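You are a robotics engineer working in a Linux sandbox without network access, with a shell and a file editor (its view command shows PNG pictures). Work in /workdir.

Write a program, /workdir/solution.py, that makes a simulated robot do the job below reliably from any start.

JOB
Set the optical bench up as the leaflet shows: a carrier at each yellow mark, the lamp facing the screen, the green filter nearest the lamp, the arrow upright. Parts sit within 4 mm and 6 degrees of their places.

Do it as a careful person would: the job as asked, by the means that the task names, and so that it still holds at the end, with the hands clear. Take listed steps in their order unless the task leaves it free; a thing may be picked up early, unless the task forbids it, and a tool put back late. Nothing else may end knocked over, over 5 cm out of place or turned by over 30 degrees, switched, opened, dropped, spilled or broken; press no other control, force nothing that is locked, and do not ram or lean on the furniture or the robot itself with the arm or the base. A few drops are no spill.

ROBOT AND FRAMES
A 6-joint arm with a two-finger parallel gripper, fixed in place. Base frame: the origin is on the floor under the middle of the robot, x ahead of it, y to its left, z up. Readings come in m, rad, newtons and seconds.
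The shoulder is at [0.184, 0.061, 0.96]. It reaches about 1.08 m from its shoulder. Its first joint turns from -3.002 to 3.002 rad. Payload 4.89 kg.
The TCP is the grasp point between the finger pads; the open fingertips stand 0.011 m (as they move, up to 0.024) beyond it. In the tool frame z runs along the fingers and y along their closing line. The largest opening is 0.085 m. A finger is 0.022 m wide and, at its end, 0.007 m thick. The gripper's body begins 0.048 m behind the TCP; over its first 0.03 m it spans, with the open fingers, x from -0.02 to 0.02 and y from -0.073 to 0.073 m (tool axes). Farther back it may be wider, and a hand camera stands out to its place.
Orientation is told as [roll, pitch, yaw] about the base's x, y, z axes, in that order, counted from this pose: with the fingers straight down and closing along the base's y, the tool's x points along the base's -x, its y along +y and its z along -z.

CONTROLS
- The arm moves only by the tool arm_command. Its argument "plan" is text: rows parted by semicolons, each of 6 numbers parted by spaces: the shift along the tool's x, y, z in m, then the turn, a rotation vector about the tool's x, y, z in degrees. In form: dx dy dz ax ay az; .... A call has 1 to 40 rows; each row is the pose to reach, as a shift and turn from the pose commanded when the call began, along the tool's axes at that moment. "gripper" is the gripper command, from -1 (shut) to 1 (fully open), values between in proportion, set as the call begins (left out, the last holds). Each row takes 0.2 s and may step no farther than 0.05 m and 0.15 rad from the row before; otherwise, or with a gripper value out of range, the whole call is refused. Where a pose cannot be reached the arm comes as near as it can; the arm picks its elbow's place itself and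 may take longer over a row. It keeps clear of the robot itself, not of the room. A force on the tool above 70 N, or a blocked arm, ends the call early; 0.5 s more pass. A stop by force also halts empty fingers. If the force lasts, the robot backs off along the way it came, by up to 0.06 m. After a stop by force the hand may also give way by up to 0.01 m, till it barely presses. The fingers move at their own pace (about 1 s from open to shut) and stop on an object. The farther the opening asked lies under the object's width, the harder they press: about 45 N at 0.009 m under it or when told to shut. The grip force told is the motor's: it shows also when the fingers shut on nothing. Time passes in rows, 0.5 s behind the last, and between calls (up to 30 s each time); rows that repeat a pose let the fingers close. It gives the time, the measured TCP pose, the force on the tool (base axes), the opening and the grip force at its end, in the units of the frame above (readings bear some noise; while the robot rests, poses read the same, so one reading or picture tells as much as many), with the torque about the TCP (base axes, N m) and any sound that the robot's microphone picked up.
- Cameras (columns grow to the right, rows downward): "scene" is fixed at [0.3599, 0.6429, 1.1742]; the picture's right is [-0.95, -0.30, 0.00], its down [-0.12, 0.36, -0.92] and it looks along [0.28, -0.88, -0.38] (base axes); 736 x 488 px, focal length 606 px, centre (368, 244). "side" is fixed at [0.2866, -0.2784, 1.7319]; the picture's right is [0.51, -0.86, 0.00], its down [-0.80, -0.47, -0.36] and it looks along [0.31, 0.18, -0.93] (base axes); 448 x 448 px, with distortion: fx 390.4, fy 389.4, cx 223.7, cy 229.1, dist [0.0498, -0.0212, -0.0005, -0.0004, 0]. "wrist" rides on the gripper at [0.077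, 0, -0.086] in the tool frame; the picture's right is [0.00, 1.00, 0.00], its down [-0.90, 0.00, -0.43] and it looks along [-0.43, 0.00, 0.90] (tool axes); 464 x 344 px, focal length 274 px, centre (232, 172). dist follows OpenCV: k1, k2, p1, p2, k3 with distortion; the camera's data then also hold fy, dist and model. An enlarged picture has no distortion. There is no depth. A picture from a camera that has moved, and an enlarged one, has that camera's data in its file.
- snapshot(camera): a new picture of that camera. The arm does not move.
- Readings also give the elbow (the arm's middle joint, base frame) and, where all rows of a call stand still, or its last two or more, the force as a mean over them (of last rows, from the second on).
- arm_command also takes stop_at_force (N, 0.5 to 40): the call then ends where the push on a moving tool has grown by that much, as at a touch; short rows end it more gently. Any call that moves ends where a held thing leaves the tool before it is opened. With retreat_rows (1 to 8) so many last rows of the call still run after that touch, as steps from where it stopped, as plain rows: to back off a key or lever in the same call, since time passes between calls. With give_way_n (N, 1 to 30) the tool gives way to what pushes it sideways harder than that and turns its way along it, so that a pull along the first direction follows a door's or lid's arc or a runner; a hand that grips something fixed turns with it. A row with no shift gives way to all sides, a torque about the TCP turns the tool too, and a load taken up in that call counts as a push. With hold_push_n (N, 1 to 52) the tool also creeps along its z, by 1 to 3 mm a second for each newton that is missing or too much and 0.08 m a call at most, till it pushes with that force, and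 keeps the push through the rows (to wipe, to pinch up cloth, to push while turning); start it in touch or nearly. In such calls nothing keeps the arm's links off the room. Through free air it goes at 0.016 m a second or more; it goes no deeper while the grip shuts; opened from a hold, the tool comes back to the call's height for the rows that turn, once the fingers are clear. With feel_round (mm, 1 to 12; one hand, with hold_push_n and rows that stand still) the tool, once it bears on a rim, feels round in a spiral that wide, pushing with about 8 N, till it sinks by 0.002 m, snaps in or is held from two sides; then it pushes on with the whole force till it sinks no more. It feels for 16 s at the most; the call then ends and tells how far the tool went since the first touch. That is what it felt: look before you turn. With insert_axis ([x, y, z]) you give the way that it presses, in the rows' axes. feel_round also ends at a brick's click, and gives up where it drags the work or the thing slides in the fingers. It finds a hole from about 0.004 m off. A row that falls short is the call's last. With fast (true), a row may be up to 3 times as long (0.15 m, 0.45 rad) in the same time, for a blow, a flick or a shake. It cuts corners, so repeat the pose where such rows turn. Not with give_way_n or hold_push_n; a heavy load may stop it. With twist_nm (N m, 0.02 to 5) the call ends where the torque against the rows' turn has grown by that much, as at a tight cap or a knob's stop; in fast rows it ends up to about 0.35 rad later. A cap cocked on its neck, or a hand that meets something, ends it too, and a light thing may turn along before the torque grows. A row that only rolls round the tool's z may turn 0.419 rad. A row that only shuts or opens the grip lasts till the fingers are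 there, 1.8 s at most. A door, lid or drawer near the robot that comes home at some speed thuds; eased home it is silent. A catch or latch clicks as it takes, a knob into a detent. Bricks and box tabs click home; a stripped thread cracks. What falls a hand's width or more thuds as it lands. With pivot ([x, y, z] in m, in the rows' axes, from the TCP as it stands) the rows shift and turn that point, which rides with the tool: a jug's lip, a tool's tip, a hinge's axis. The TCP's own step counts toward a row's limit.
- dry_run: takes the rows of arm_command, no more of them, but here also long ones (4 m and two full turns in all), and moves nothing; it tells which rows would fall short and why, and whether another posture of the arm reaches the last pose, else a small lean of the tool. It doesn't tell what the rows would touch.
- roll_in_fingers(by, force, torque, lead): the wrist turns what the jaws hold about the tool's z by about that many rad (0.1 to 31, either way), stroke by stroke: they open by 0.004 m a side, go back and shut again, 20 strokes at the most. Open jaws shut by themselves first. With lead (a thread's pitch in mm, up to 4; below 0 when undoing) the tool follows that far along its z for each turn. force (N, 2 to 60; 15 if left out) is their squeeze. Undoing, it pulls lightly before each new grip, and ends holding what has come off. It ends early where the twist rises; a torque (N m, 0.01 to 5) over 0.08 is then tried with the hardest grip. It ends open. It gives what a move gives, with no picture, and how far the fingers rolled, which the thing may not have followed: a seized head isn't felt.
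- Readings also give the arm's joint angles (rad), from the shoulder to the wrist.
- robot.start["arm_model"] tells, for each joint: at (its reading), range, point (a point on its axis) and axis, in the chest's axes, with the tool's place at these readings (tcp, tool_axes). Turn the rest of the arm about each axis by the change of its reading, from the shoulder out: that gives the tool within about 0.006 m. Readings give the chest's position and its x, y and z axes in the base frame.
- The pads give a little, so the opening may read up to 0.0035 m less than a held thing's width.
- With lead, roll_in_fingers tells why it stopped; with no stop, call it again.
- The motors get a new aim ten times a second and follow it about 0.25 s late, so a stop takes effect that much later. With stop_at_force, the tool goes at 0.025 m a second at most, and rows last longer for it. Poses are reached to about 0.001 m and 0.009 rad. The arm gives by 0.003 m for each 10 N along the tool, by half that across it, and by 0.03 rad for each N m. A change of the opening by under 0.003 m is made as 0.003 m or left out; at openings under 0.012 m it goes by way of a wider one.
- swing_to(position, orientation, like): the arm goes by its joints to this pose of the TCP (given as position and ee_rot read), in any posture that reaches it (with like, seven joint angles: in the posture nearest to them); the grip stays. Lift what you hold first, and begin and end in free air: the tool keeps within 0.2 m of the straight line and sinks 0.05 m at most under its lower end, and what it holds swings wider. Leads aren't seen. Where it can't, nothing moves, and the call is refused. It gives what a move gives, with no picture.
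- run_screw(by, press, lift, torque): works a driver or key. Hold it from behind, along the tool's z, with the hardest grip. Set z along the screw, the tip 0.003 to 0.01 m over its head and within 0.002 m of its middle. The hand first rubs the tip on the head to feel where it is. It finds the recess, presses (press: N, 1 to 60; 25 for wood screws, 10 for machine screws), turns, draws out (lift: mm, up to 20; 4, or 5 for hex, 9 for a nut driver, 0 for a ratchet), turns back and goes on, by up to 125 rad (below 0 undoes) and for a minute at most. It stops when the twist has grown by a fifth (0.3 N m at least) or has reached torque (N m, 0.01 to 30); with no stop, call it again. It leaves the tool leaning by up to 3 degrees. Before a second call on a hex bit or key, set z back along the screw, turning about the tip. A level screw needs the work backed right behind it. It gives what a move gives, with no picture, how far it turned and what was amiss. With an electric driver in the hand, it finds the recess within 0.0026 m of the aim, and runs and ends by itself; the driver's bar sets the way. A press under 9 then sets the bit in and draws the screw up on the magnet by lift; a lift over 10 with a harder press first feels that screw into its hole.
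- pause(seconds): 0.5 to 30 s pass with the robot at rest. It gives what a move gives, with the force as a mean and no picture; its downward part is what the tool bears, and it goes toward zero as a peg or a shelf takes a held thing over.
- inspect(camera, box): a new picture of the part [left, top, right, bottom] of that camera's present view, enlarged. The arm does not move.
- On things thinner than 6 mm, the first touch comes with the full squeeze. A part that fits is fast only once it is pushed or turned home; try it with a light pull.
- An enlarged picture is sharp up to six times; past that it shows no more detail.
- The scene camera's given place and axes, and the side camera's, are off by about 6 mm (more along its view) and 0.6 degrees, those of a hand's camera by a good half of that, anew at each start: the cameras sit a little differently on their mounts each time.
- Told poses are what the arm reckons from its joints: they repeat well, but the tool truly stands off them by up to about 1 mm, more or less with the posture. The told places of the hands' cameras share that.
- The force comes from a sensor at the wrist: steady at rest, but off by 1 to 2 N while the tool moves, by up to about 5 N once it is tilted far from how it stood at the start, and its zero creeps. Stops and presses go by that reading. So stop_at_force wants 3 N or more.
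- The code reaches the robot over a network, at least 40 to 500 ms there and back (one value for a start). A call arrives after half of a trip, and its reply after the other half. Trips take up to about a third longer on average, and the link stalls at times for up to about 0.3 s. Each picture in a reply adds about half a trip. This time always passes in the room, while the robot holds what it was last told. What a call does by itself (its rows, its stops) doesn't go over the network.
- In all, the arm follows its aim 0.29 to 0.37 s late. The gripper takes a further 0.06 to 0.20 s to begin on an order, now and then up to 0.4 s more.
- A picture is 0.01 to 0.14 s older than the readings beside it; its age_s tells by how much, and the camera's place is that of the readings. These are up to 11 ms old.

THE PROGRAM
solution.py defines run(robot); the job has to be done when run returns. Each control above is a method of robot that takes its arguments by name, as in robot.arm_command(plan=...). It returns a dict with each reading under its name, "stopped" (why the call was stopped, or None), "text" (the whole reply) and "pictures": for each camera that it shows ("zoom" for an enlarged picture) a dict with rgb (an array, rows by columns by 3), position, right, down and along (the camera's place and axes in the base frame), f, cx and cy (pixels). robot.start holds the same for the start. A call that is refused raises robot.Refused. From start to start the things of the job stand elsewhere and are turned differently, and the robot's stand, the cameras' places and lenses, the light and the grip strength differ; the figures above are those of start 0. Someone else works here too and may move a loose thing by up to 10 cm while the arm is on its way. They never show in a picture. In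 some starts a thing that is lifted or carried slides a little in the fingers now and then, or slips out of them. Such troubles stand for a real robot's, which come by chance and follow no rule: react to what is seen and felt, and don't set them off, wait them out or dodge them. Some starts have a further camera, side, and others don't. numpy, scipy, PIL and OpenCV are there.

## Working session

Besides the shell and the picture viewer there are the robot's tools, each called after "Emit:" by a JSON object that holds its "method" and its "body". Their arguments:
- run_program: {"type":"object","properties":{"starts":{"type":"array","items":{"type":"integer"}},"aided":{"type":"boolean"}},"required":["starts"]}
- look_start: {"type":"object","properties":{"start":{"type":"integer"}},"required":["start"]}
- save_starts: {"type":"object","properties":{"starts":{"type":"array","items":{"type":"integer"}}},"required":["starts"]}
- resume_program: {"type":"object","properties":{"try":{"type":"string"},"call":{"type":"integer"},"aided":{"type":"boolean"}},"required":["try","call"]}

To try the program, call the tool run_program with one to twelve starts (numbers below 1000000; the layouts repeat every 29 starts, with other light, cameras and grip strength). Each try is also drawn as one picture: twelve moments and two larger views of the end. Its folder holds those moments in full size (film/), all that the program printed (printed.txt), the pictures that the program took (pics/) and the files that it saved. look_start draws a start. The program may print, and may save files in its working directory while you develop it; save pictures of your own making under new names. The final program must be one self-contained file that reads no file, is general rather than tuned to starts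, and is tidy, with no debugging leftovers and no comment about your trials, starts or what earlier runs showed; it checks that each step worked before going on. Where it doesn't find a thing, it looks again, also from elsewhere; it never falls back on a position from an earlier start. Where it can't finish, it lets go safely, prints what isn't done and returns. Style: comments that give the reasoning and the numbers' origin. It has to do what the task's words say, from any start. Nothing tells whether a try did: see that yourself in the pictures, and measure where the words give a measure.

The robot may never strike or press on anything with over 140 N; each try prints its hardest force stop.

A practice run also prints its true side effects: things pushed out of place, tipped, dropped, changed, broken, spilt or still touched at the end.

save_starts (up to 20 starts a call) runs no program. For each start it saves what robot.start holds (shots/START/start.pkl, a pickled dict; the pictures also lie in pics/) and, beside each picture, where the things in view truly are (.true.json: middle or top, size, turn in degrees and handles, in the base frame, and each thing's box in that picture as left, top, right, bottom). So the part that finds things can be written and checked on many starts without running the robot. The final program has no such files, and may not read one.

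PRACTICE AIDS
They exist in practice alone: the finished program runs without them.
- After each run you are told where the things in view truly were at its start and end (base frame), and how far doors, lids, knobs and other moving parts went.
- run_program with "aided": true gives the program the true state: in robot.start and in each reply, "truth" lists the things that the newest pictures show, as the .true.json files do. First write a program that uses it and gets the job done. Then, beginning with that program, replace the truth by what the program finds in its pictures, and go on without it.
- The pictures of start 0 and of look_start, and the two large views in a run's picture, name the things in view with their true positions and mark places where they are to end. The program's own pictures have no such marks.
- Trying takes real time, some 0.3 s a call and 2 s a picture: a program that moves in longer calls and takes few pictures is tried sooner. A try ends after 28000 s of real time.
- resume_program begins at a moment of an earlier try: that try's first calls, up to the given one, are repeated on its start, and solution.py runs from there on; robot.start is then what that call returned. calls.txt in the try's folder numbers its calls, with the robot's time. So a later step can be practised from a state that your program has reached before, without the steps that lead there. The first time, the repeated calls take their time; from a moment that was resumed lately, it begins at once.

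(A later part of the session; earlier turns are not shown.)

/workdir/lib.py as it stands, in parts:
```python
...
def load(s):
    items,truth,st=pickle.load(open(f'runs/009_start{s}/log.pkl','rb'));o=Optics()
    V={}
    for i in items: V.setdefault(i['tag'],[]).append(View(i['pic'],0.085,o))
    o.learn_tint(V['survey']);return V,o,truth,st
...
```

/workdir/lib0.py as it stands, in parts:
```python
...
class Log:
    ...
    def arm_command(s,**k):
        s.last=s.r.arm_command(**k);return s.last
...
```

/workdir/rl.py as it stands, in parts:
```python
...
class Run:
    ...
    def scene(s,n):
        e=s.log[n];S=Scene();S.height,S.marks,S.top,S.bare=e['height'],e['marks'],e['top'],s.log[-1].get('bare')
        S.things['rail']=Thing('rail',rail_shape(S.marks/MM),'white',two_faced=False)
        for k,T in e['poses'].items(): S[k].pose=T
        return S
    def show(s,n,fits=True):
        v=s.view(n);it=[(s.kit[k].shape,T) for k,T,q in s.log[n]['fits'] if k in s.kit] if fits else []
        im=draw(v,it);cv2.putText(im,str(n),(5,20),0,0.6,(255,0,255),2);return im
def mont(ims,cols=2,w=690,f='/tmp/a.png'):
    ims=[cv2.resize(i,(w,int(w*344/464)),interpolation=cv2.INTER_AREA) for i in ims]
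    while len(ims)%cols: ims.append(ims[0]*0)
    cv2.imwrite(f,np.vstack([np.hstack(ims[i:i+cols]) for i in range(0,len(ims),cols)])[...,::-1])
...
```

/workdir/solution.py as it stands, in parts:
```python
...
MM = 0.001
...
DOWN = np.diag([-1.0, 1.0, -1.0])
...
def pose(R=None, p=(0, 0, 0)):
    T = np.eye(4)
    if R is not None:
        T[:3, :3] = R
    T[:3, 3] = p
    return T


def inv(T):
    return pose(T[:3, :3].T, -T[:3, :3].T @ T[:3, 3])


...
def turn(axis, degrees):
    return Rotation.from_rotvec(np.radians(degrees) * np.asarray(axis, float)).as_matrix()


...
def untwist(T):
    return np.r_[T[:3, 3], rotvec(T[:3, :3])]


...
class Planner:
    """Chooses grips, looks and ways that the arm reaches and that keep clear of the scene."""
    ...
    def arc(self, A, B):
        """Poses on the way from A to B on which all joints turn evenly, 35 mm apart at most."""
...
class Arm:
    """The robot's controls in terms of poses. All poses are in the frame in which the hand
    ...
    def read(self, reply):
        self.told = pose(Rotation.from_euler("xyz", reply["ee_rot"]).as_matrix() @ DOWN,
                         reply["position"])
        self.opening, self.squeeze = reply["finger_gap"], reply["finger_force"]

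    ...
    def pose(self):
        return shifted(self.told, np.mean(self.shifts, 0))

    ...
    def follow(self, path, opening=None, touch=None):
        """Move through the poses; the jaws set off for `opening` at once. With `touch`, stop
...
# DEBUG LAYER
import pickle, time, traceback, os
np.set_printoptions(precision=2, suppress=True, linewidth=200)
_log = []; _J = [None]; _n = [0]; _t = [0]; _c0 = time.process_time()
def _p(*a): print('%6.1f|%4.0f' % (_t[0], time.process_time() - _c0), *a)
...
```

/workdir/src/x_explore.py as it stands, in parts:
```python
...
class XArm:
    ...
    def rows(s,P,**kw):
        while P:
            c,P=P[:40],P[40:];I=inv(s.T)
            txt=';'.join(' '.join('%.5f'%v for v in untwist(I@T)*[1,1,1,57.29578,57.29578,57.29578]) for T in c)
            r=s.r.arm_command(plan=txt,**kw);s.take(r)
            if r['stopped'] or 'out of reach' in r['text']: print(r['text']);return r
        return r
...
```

View /tmp/a.png

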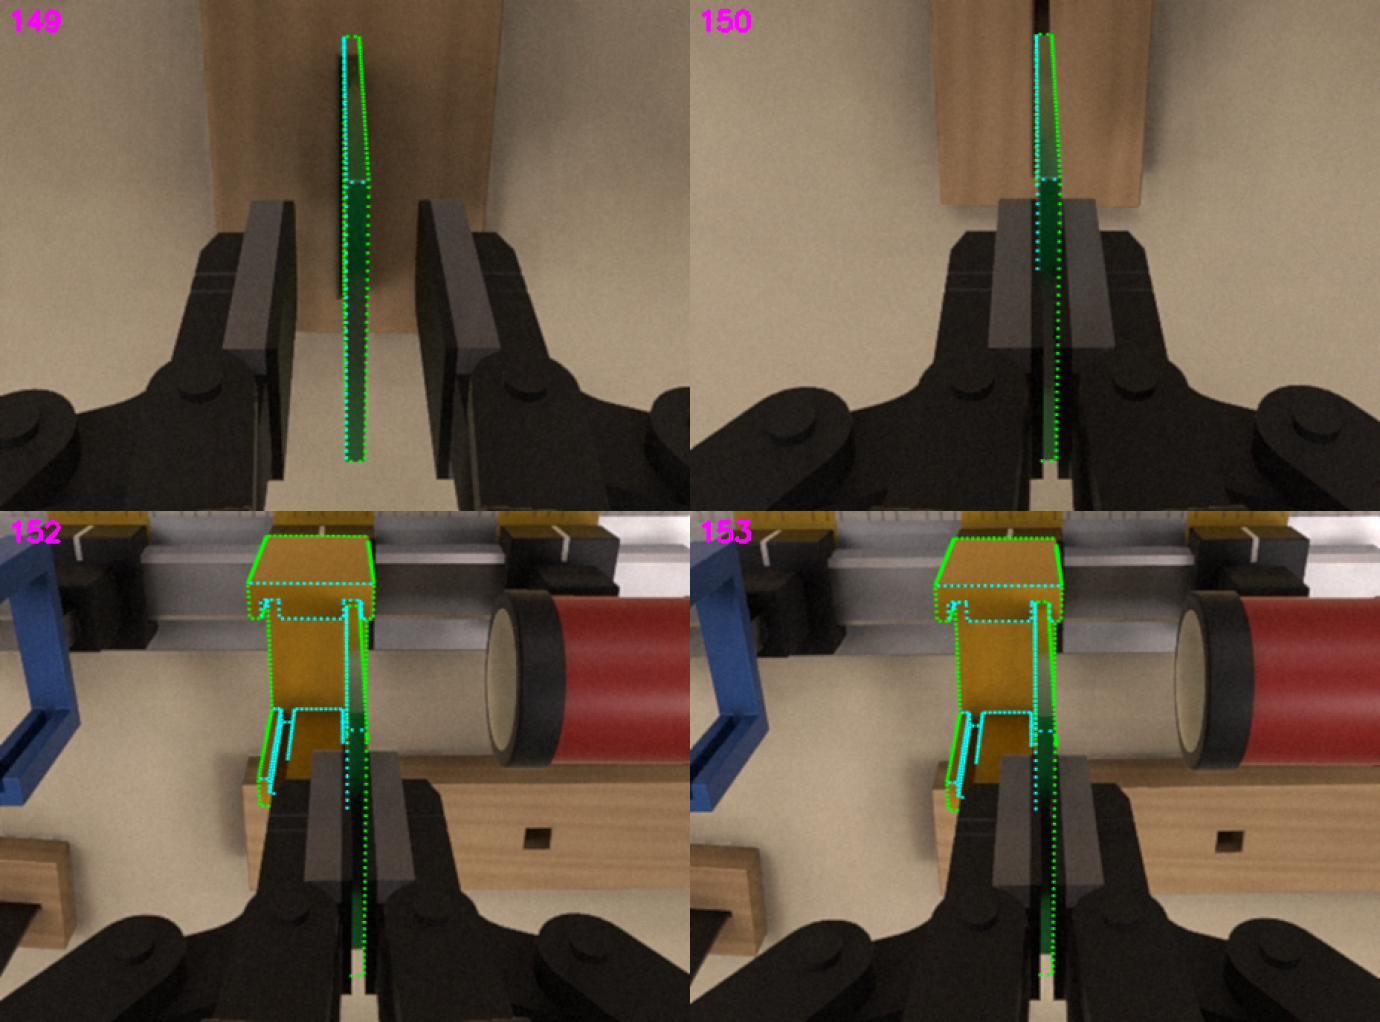

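```bash
cd /workdir && cat src/[a-w]_*.py > solution.py && cat >> solution.py <<'EOF'

def run(robot):
    np.set_printoptions(precision=2,suppress=True,linewidth=200)
    arm=Arm(robot);P=Planner(arm.model,None)
    G=pose(turn(Z,-80)@DOWN,(0.69,-0.02,0.95))
    arm.follow(P.arc(arm.pose,G)+[G],0.05)
    def go(tag,rows,**k):
        A=arm.told.copy()
        r=robot.arm_command(plan='; '.join('%f %f %f 0 0 0'%tuple(np.array(x)*MM) for x in rows),**k);arm.read(r)
        d=untwist(inv(A)@arm.told);print(tag,np.array(rows[-1]),d[:3]*1000,np.degrees(d[3:]),r['contact_force'])
        return r
    for i in range(4): r=go('zero',[(0,0,0)])
    print(r['text'])
    for i in range(2):
        A=arm.told.copy();arm.read(robot.pause(seconds=1));print('pause',untwist(inv(A)@arm.told)[:3]*1000)
    for ax in (0,1):
        for s in (.3,.3,.3,.3,-.3,-.3,-.3,-.3,1,1,-1,-1):
            v=[0,0,0];v[ax]=s;go('one',[v])
    for s in (1,1,1,-1,-1,-1,1,1,1,-1,-1,-1): go('z',[(0,0,s*k) for k in (1,2,3)])
    for s in (1,1,1,-1,-1,-1): go('zf',[(0,0,s*k) for k in (1,2,3)],stop_at_force=5)
    for s in (1,-1,1,-1): go('zlong',[(0,0,s*k*3) for k in range(1,12)]+[(0,0,s*33)]*3,stop_at_force=5)
EOF
```

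```text
(no output)
```

Emit:
{"method": "resume_program", "body": {"try": "runs/010_start0", "call": 0}}

```text
refused: call: 1 to 459 in that try
```

```bash
cd /workdir && head -5 runs/010_start0/calls.txt && python3 - <<'EOF'
s=open('solution.py').read()
s=s.replace("    arm=Arm(robot);P=","    import pickle\n    print(list(robot.start.keys()), list(robot.start.get('pictures',{}).keys()))\n    arm=Arm(robot);P=")
open('solution.py','w').write(s)
EOF
```

```text
1 7.8 s arm_command
2 8.1 s inspect
3 10.9 s arm_command
4 11.1 s inspect
5 14.0 s arm_command
```

Emit:
{"method": "run_program", "body": {"starts": [0], "aided": true}}

```text
start 0: the program ran to its end; ended at 82 s after 53 calls; force stops 0; side effects: none; picture: runs/011_start0/film.png
truly, at the start (base frame, m): bench rail middle [0.686, -0.149, 0.757], turned -90.0 degrees; rail carrier middle [0.525, -0.127, 0.762], turned 75.0 degrees; rail carrier middle [0.56, -0.24, 0.762], turned 59.0 degrees; rail carrier middle [0.515, -0.306, 0.762], turned -92.0 degrees; rail carrier middle [0.572, -0.379, 0.762], turned -99.0 degrees; rail carrier middle [0.587, -0.51, 0.762], turned -163.0 degrees; single frame middle [0.805, 0.152, 0.784], turned -90.0 degrees; bench lamp middle [0.879, -0.007, 0.756], turned 12.0 degrees; mounted lens middle [0.805, -0.03, 0.791], turned -90.0 degrees; wide frame middle [0.524, 0.104, 0.784], turned -89.0 degrees; double frame middle [0.646, 0.174, 0.754], turned 21.0 degrees; arrow target middle [0.845, -0.188, 0.771], turned -95.0 degrees; picture screen middle [0.836, -0.283, 0.773], turned -95.0 degrees; aperture plate middle [0.828, -0.377, 0.771], turned -95.0 degrees; colour filter middle [0.822, -0.457, 0.771], turned -95.0 degrees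; post holder middle [0.525, 0.048, 0.752], turned -89.0 degrees
truly, at the end (base frame, m): bench rail middle [0.686, -0.149, 0.757], turned -90.0 degrees; rail carrier middle [0.525, -0.127, 0.762], turned 75.0 degrees; rail carrier middle [0.56, -0.24, 0.762], turned 59.0 degrees; rail carrier middle [0.515, -0.306, 0.762], turned -92.0 degrees; rail carrier middle [0.572, -0.379, 0.762], turned -99.0 degrees; rail carrier middle [0.587, -0.51, 0.762], turned -163.0 degrees; single frame middle [0.805, 0.152, 0.784], turned -90.0 degrees; bench lamp middle [0.879, -0.007, 0.756], turned 12.0 degrees; mounted lens middle [0.805, -0.03, 0.791], turned -90.0 degrees; wide frame middle [0.524, 0.104, 0.784], turned -89.0 degrees; double frame middle [0.646, 0.174, 0.754], turned 21.0 degrees; arrow target middle [0.845, -0.188, 0.771], turned -95.0 degrees; picture screen middle [0.836, -0.283, 0.773], turned -95.0 degrees; aperture plate middle [0.828, -0.377, 0.771], turned -95.0 degrees; colour filter middle [0.822, -0.457, 0.771], turned -95.0 degrees; post holder middle [0.805, 0.06, 0.752], turned -90.0 degrees
, 0.4]
one [-0.3  0.   0. ] [-1.1  -0.09  0.  ] [0. 0. 0.] [0.3, -0.3, 0.7]
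one [-0.3  0.   0. ] [ 0.  -0.   0.1] [0. 0. 0.] [0.5, -0.7, 0.9]
one [1 0 0] [ 1.12 -0.01 -0.1 ] [0. 0. 0.] [-0.1, -0.2, 0.3]
one [1 0 0] [ 1.24  1.03 -0.  ] [0. 0. 0.] [0.0, -0.2, 0.8]
one [-1  0  0] [-1.13  0.1   0.4 ] [0. 0. 0.] [-0.4, -0.4, 0.8]
one [-1  0  0] [-1.04 -1.   -0.3 ] [0. 0. 0.] [0.0, -0.1, 1.1]
one [0.  0.3 0. ] [ 0.12  1.04 -0.2 ] [0. 0. 0.] [0.7, -0.1, 1.0]
one [0.  0.3 0. ] [ 0.  -0.   0.1] [0. 0. 0.] [0.2, -0.2, 1.3]
one [0.  0.3 0. ] [0. 0. 0.] [0. 0. 0.] [0.7, 0.2, 1.3]
one [0.  0.3 0. ] [0. 0. 0.] [0. 0. 0.] [0.4, 0.1, 1.1]
one [ 0.  -0.3  0. ] [0. 0. 0.] [0. 0. 0.] [0.1, 0.3, 1.2]
one [ 0.  -0.3  0. ] [0. 0. 0.] [0. 0. 0.] [0.3, 0.1, 1.0]
one [ 0.  -0.3  0. ] [0. 0. 0.] [0. 0. 0.] [0.4, -0.1, 1.5]
one [ 0.  -0.3  0. ] [-0.12 -1.04  0.2 ] [0. 0. 0.] [0.6, -0.1, 1.1]
one [0 1 0] [ 0.22  1.05 -0.2 ] [0. 0. 0.] [-0.6, 0.2, 0.4]
one [0 1 0] [0.04 0.92 0.1 ] [0. 0. 0.] [0.1, 0.3, 0.6]
one [ 0 -1  0] [0. 0. 0.] [0. 0. 0.] [0.1, 0.3, 0.1]
one [ 0 -1  0] [-0.21 -1.66  0.4 ] [0. 0. 0.] [0.1, -0.9, 0.9]
z [0 0 3] [-0.04 -0.32  2.5 ] [0. 0. 0.] [-0.6, 0.7, 0.6]
z [0 0 3] [ 0.33 -0.06  3.2 ] [0. 0. 0.] [-0.5, 0.5, 0.5]
z [0 0 3] [-0.24  0.25  3.  ] [0. 0. 0.] [-0.2, -0.4, 0.7]
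z [ 0  0 -3] [ 0.3  -0.04 -3.1 ] [ 0.06 -0.    0.  ] [0.2, 0.7, 0.1]
z [ 0  0 -3] [-0.19 -0.13 -3.  ] [0. 0. 0.] [0.0, 0.5, 0.0]
z [ 0  0 -3] [ 0.17  0.14 -3.2 ] [-0.06  0.   -0.  ] [0.1, 0.2, 0.0]
z [0 0 3] [-0.81  0.05  2.9 ] [0. 0. 0.] [0.0, 0.3, 0.5]
z [0 0 3] [-0.08 -0.03  3.4 ] [0. 0. 0.] [0.1, 0.6, 0.5]
z [0 0 3] [0.9  0.15 3.1 ] [0. 0. 0.] [0.5, -0.1, 0.6]
z [ 0  0 -3] [-0.04 -0.4  -3.2 ] [ 0.06 -0.    0.  ] [0.0, 0.0, 0.0]
z [ 0  0 -3] [ 0.07  0.12 -2.8 ] [0. 0. 0.] [0.1, -0.1, 0.3]
z [ 0  0 -3] [ 0.1  -0.08 -3.  ] [-0.06  0.   -0.  ] [0.3, -0.6, -1.0]
zf [0 0 3] [-0.18 -0.04  3.1 ] [0. 0. 0.] [0.2, -0.2, 0.0]
zf [0 0 3] [0.16 0.32 3.  ] [0. 0. 0.] [0.4, -0.5, 0.3]
zf [0 0 3] [-0.27 -0.16  2.8 ] [0. 0. 0.] [0.2, 0.7, 1.4]
zf [ 0  0 -3] [ 0.27  0.16 -3.2 ] [ 0.06 -0.    0.  ] [0.4, 0.1, 0.3]
zf [ 0  0 -3] [-0.91 -0.05 -2.7 ] [0. 0. 0.] [0.4, 0.6, 0.7]
zf [ 0  0 -3] [-0.11 -0.01 -2.9 ] [-0.06  0.   -0.  ] [0.1, 0.2, -0.7]
zlong [ 0  0 33] [ 0.76 -0.19 32.6 ] [0. 0. 0.] [0.3, 0.3, 1.1]
zlong [  0   0 -33] [  0.25  -0.34 -32.2 ] [0. 0. 0.] [1.3, 0.7, 0.4]
zlong [ 0  0 33] [-0.66  0.37 32.6 ] [0. 0. 0.] [-0.4, -0.1, 0.6]
zlong [  0   0 -33] [  0.26   0.17 -33.5 ] [0. 0. 0.] [0.5, -0.1, -0.3]
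```

```bash
cd /workdir && head -32 runs/011_start0/printed.txt | cut -c1-400; python3 - <<'EOF'
exec(open('/workdir/rl.py').read().split("if __name__")[0])
R=Run('010_start0')
mont([R.show(n) for n in (138,139,140,141,129,130)],3,464)
EOF
```

```text
['stopped', 'text', 't', 'position', 'ee_rot', 'contact_force', 'ft_torque', 'finger_gap', 'finger_force', 'joint angles', 'elbow', 'chest position', 'chest axes', 'truth', 'pictures', 'arm_model'] ['scene', 'wrist', 'side']
zero [0 0 0] [-0.3  -0.05 -0.1 ] [-0.06  0.   -0.  ] [0.6, -0.4, 0.3]
zero [0 0 0] [0. 0. 0.] [0. 0. 0.] [0.0, -0.3, 0.3]
zero [0 0 0] [0. 0. 0.] [0. 0. 0.] [-0.2, -0.1, 0.7]
zero [0 0 0] [0. 0. 0.] [0. 0. 0.] [0.1, -0.3, 0.4]
t: 9.5
position: [0.689, -0.021, 0.9495]
ee_rot: [0.003, -0.004, -1.396]
contact_force: [0.1, -0.3, 0.4]
mean force: [0.01, -0.29, 0.44]
ft_torque: [0.05, 0.01, -0.01]
finger_gap: 0.0505
finger_force: 0.1
joint angles: [-0.248, 0.38, 0.0, 1.621, 2.005, 1.573, 1.148]
elbow: [0.2152, -0.032, 1.3548]
joints allow a turn about the tool's z of: [1.92, -4.189]
chest position: [-0.0001, -0.0, 0.9602]
chest axes: [[1.0, 0.0, 0.0], [0.0, 1.0, 0.0], [0.0, 0.0, 1.0]]
pause [0. 0. 0.]
pause [0. 0. 0.]
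one [0.3 0.  0. ] [0. 0. 0.] [0. 0. 0.] [0.4, -0.5, 0.1]
one [0.3 0.  0. ] [ 0.97 -0.34  0.1 ] [0. 0. 0.] [0.4, -0.2, 0.4]
one [0.3 0.  0. ] [-0.02  0.1  -0.1 ] [0. 0. 0.] [0.6, -0.3, 0.4]
one [0.3 0.  0. ] [0. 0. 0.] [0. 0. 0.] [0.3, -0.2, 0.6]
one [-0.3  0.   0. ] [0. 0. 0.] [0. 0. 0.] [0.5, -0.2, 0.8]
one [-0.3  0.   0. ] [0. 0. 0.] [0. 0. 0.] [0.2, -0.2, 0.4]
one [-0.3  0.   0. ] [-1.1  -0.09  0.  ] [0. 0. 0.] [0.3, -0.3, 0.7]
one [-0.3  0.   0. ] [ 0.  -0.   0.1] [0. 0. 0.] [0.5, -0.7, 0.9]
one [1 0 0] [ 1.12 -0.01 -0.1 ] [0. 0. 0.] [-0.1, -0.2, 0.3]
one [1 0 0] [ 1.24  1.03 -0.  ] [0. 0. 0.] [0.0, -0.2, 0.8]
one [-1  0  0] [-1.13  0.1   0.4 ] [0. 0. 0.] [-0.4, -0.4, 0.8]
one [-1  0  0] [-1.04 -1.   -0.3 ] [0. 0. 0.] [0.0, -0.1, 1.1]
```

View /tmp/a.png

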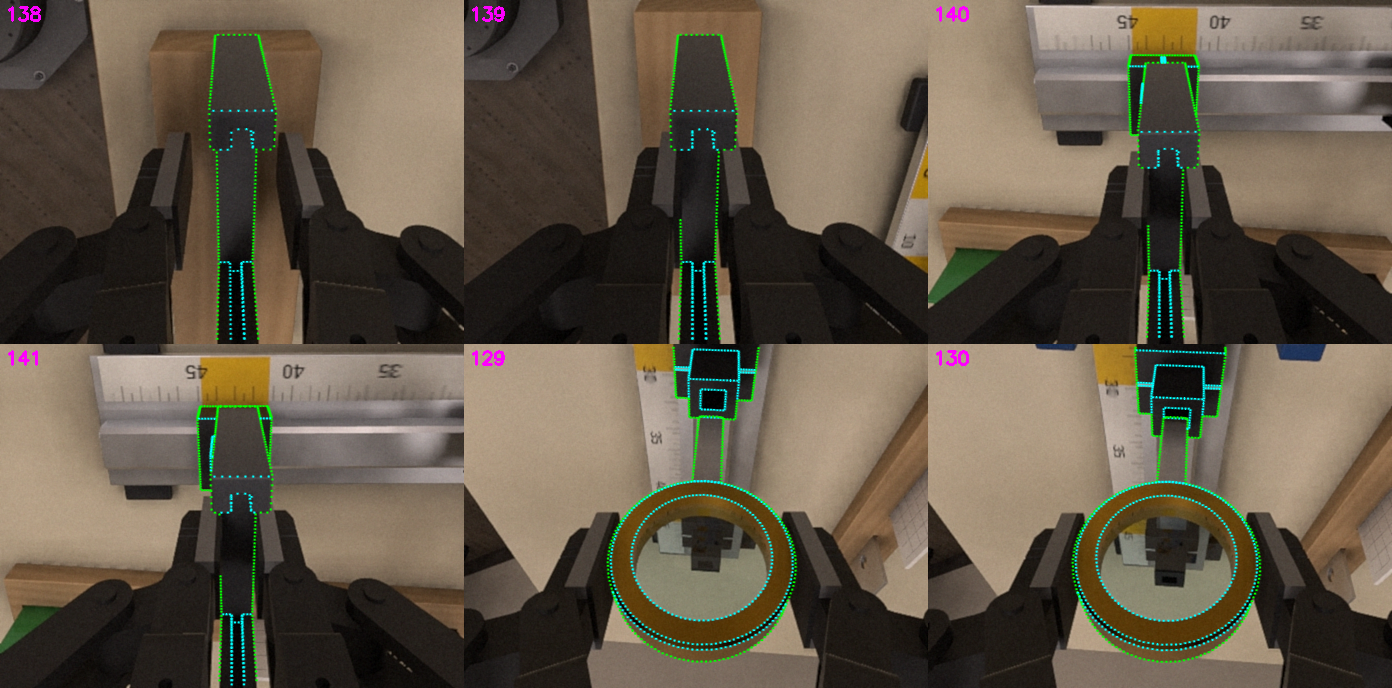

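```bash
cd /workdir && ls shots/3 shots/3/pics && python3 - <<'EOF'
import json,glob,cv2,numpy as np
ims=[]
for s in range(29):
    f=glob.glob(f'shots/{s}/pics/*scene.true.json')[0];d=json.load(open(f));im=cv2.imread(f.replace('.true.json','.png'))
    d=d if isinstance(d,list) else d.get('things',d)
    a=[t for t in d if 'arrow' in t['name']]
    if not a: ims.append(np.zeros((130,130,3),np.uint8));continue
    l,t,r,b=map(int,a[0]['box']);c=((l+r)//2,(t+b)//2)
    x=cv2.resize(cv2.getRectSubPix(im,(56,56),c),(130,130),interpolation=cv2.INTER_CUBIC);cv2.putText(x,str(s),(2,14),0,.5,(0,255,0));ims.append(x)
print(a)
ims.append(ims[0]*0)
cv2.imwrite('/tmp/a.png',np.vstack([np.hstack(ims[i:i+10]) for i in (0,10,20)]))
EOF
```

```text
shots/3:
pics
start.pkl

shots/3/pics:
000_scene.json
000_scene.png
000_scene.true.json
000_side.json
000_side.png
000_side.true.json
000_wrist.json
000_wrist.png
000_wrist.true.json
[{'name': 'arrow target', 'centre': [0.768, -0.151, 0.771], 'size': [0.05, 0.003, 0.056], 'yaw': -79.0, 'tilt': 2, 'foot_top_z': [0.743, 0.799], 'box': [454, 213, 478, 241]}]
```

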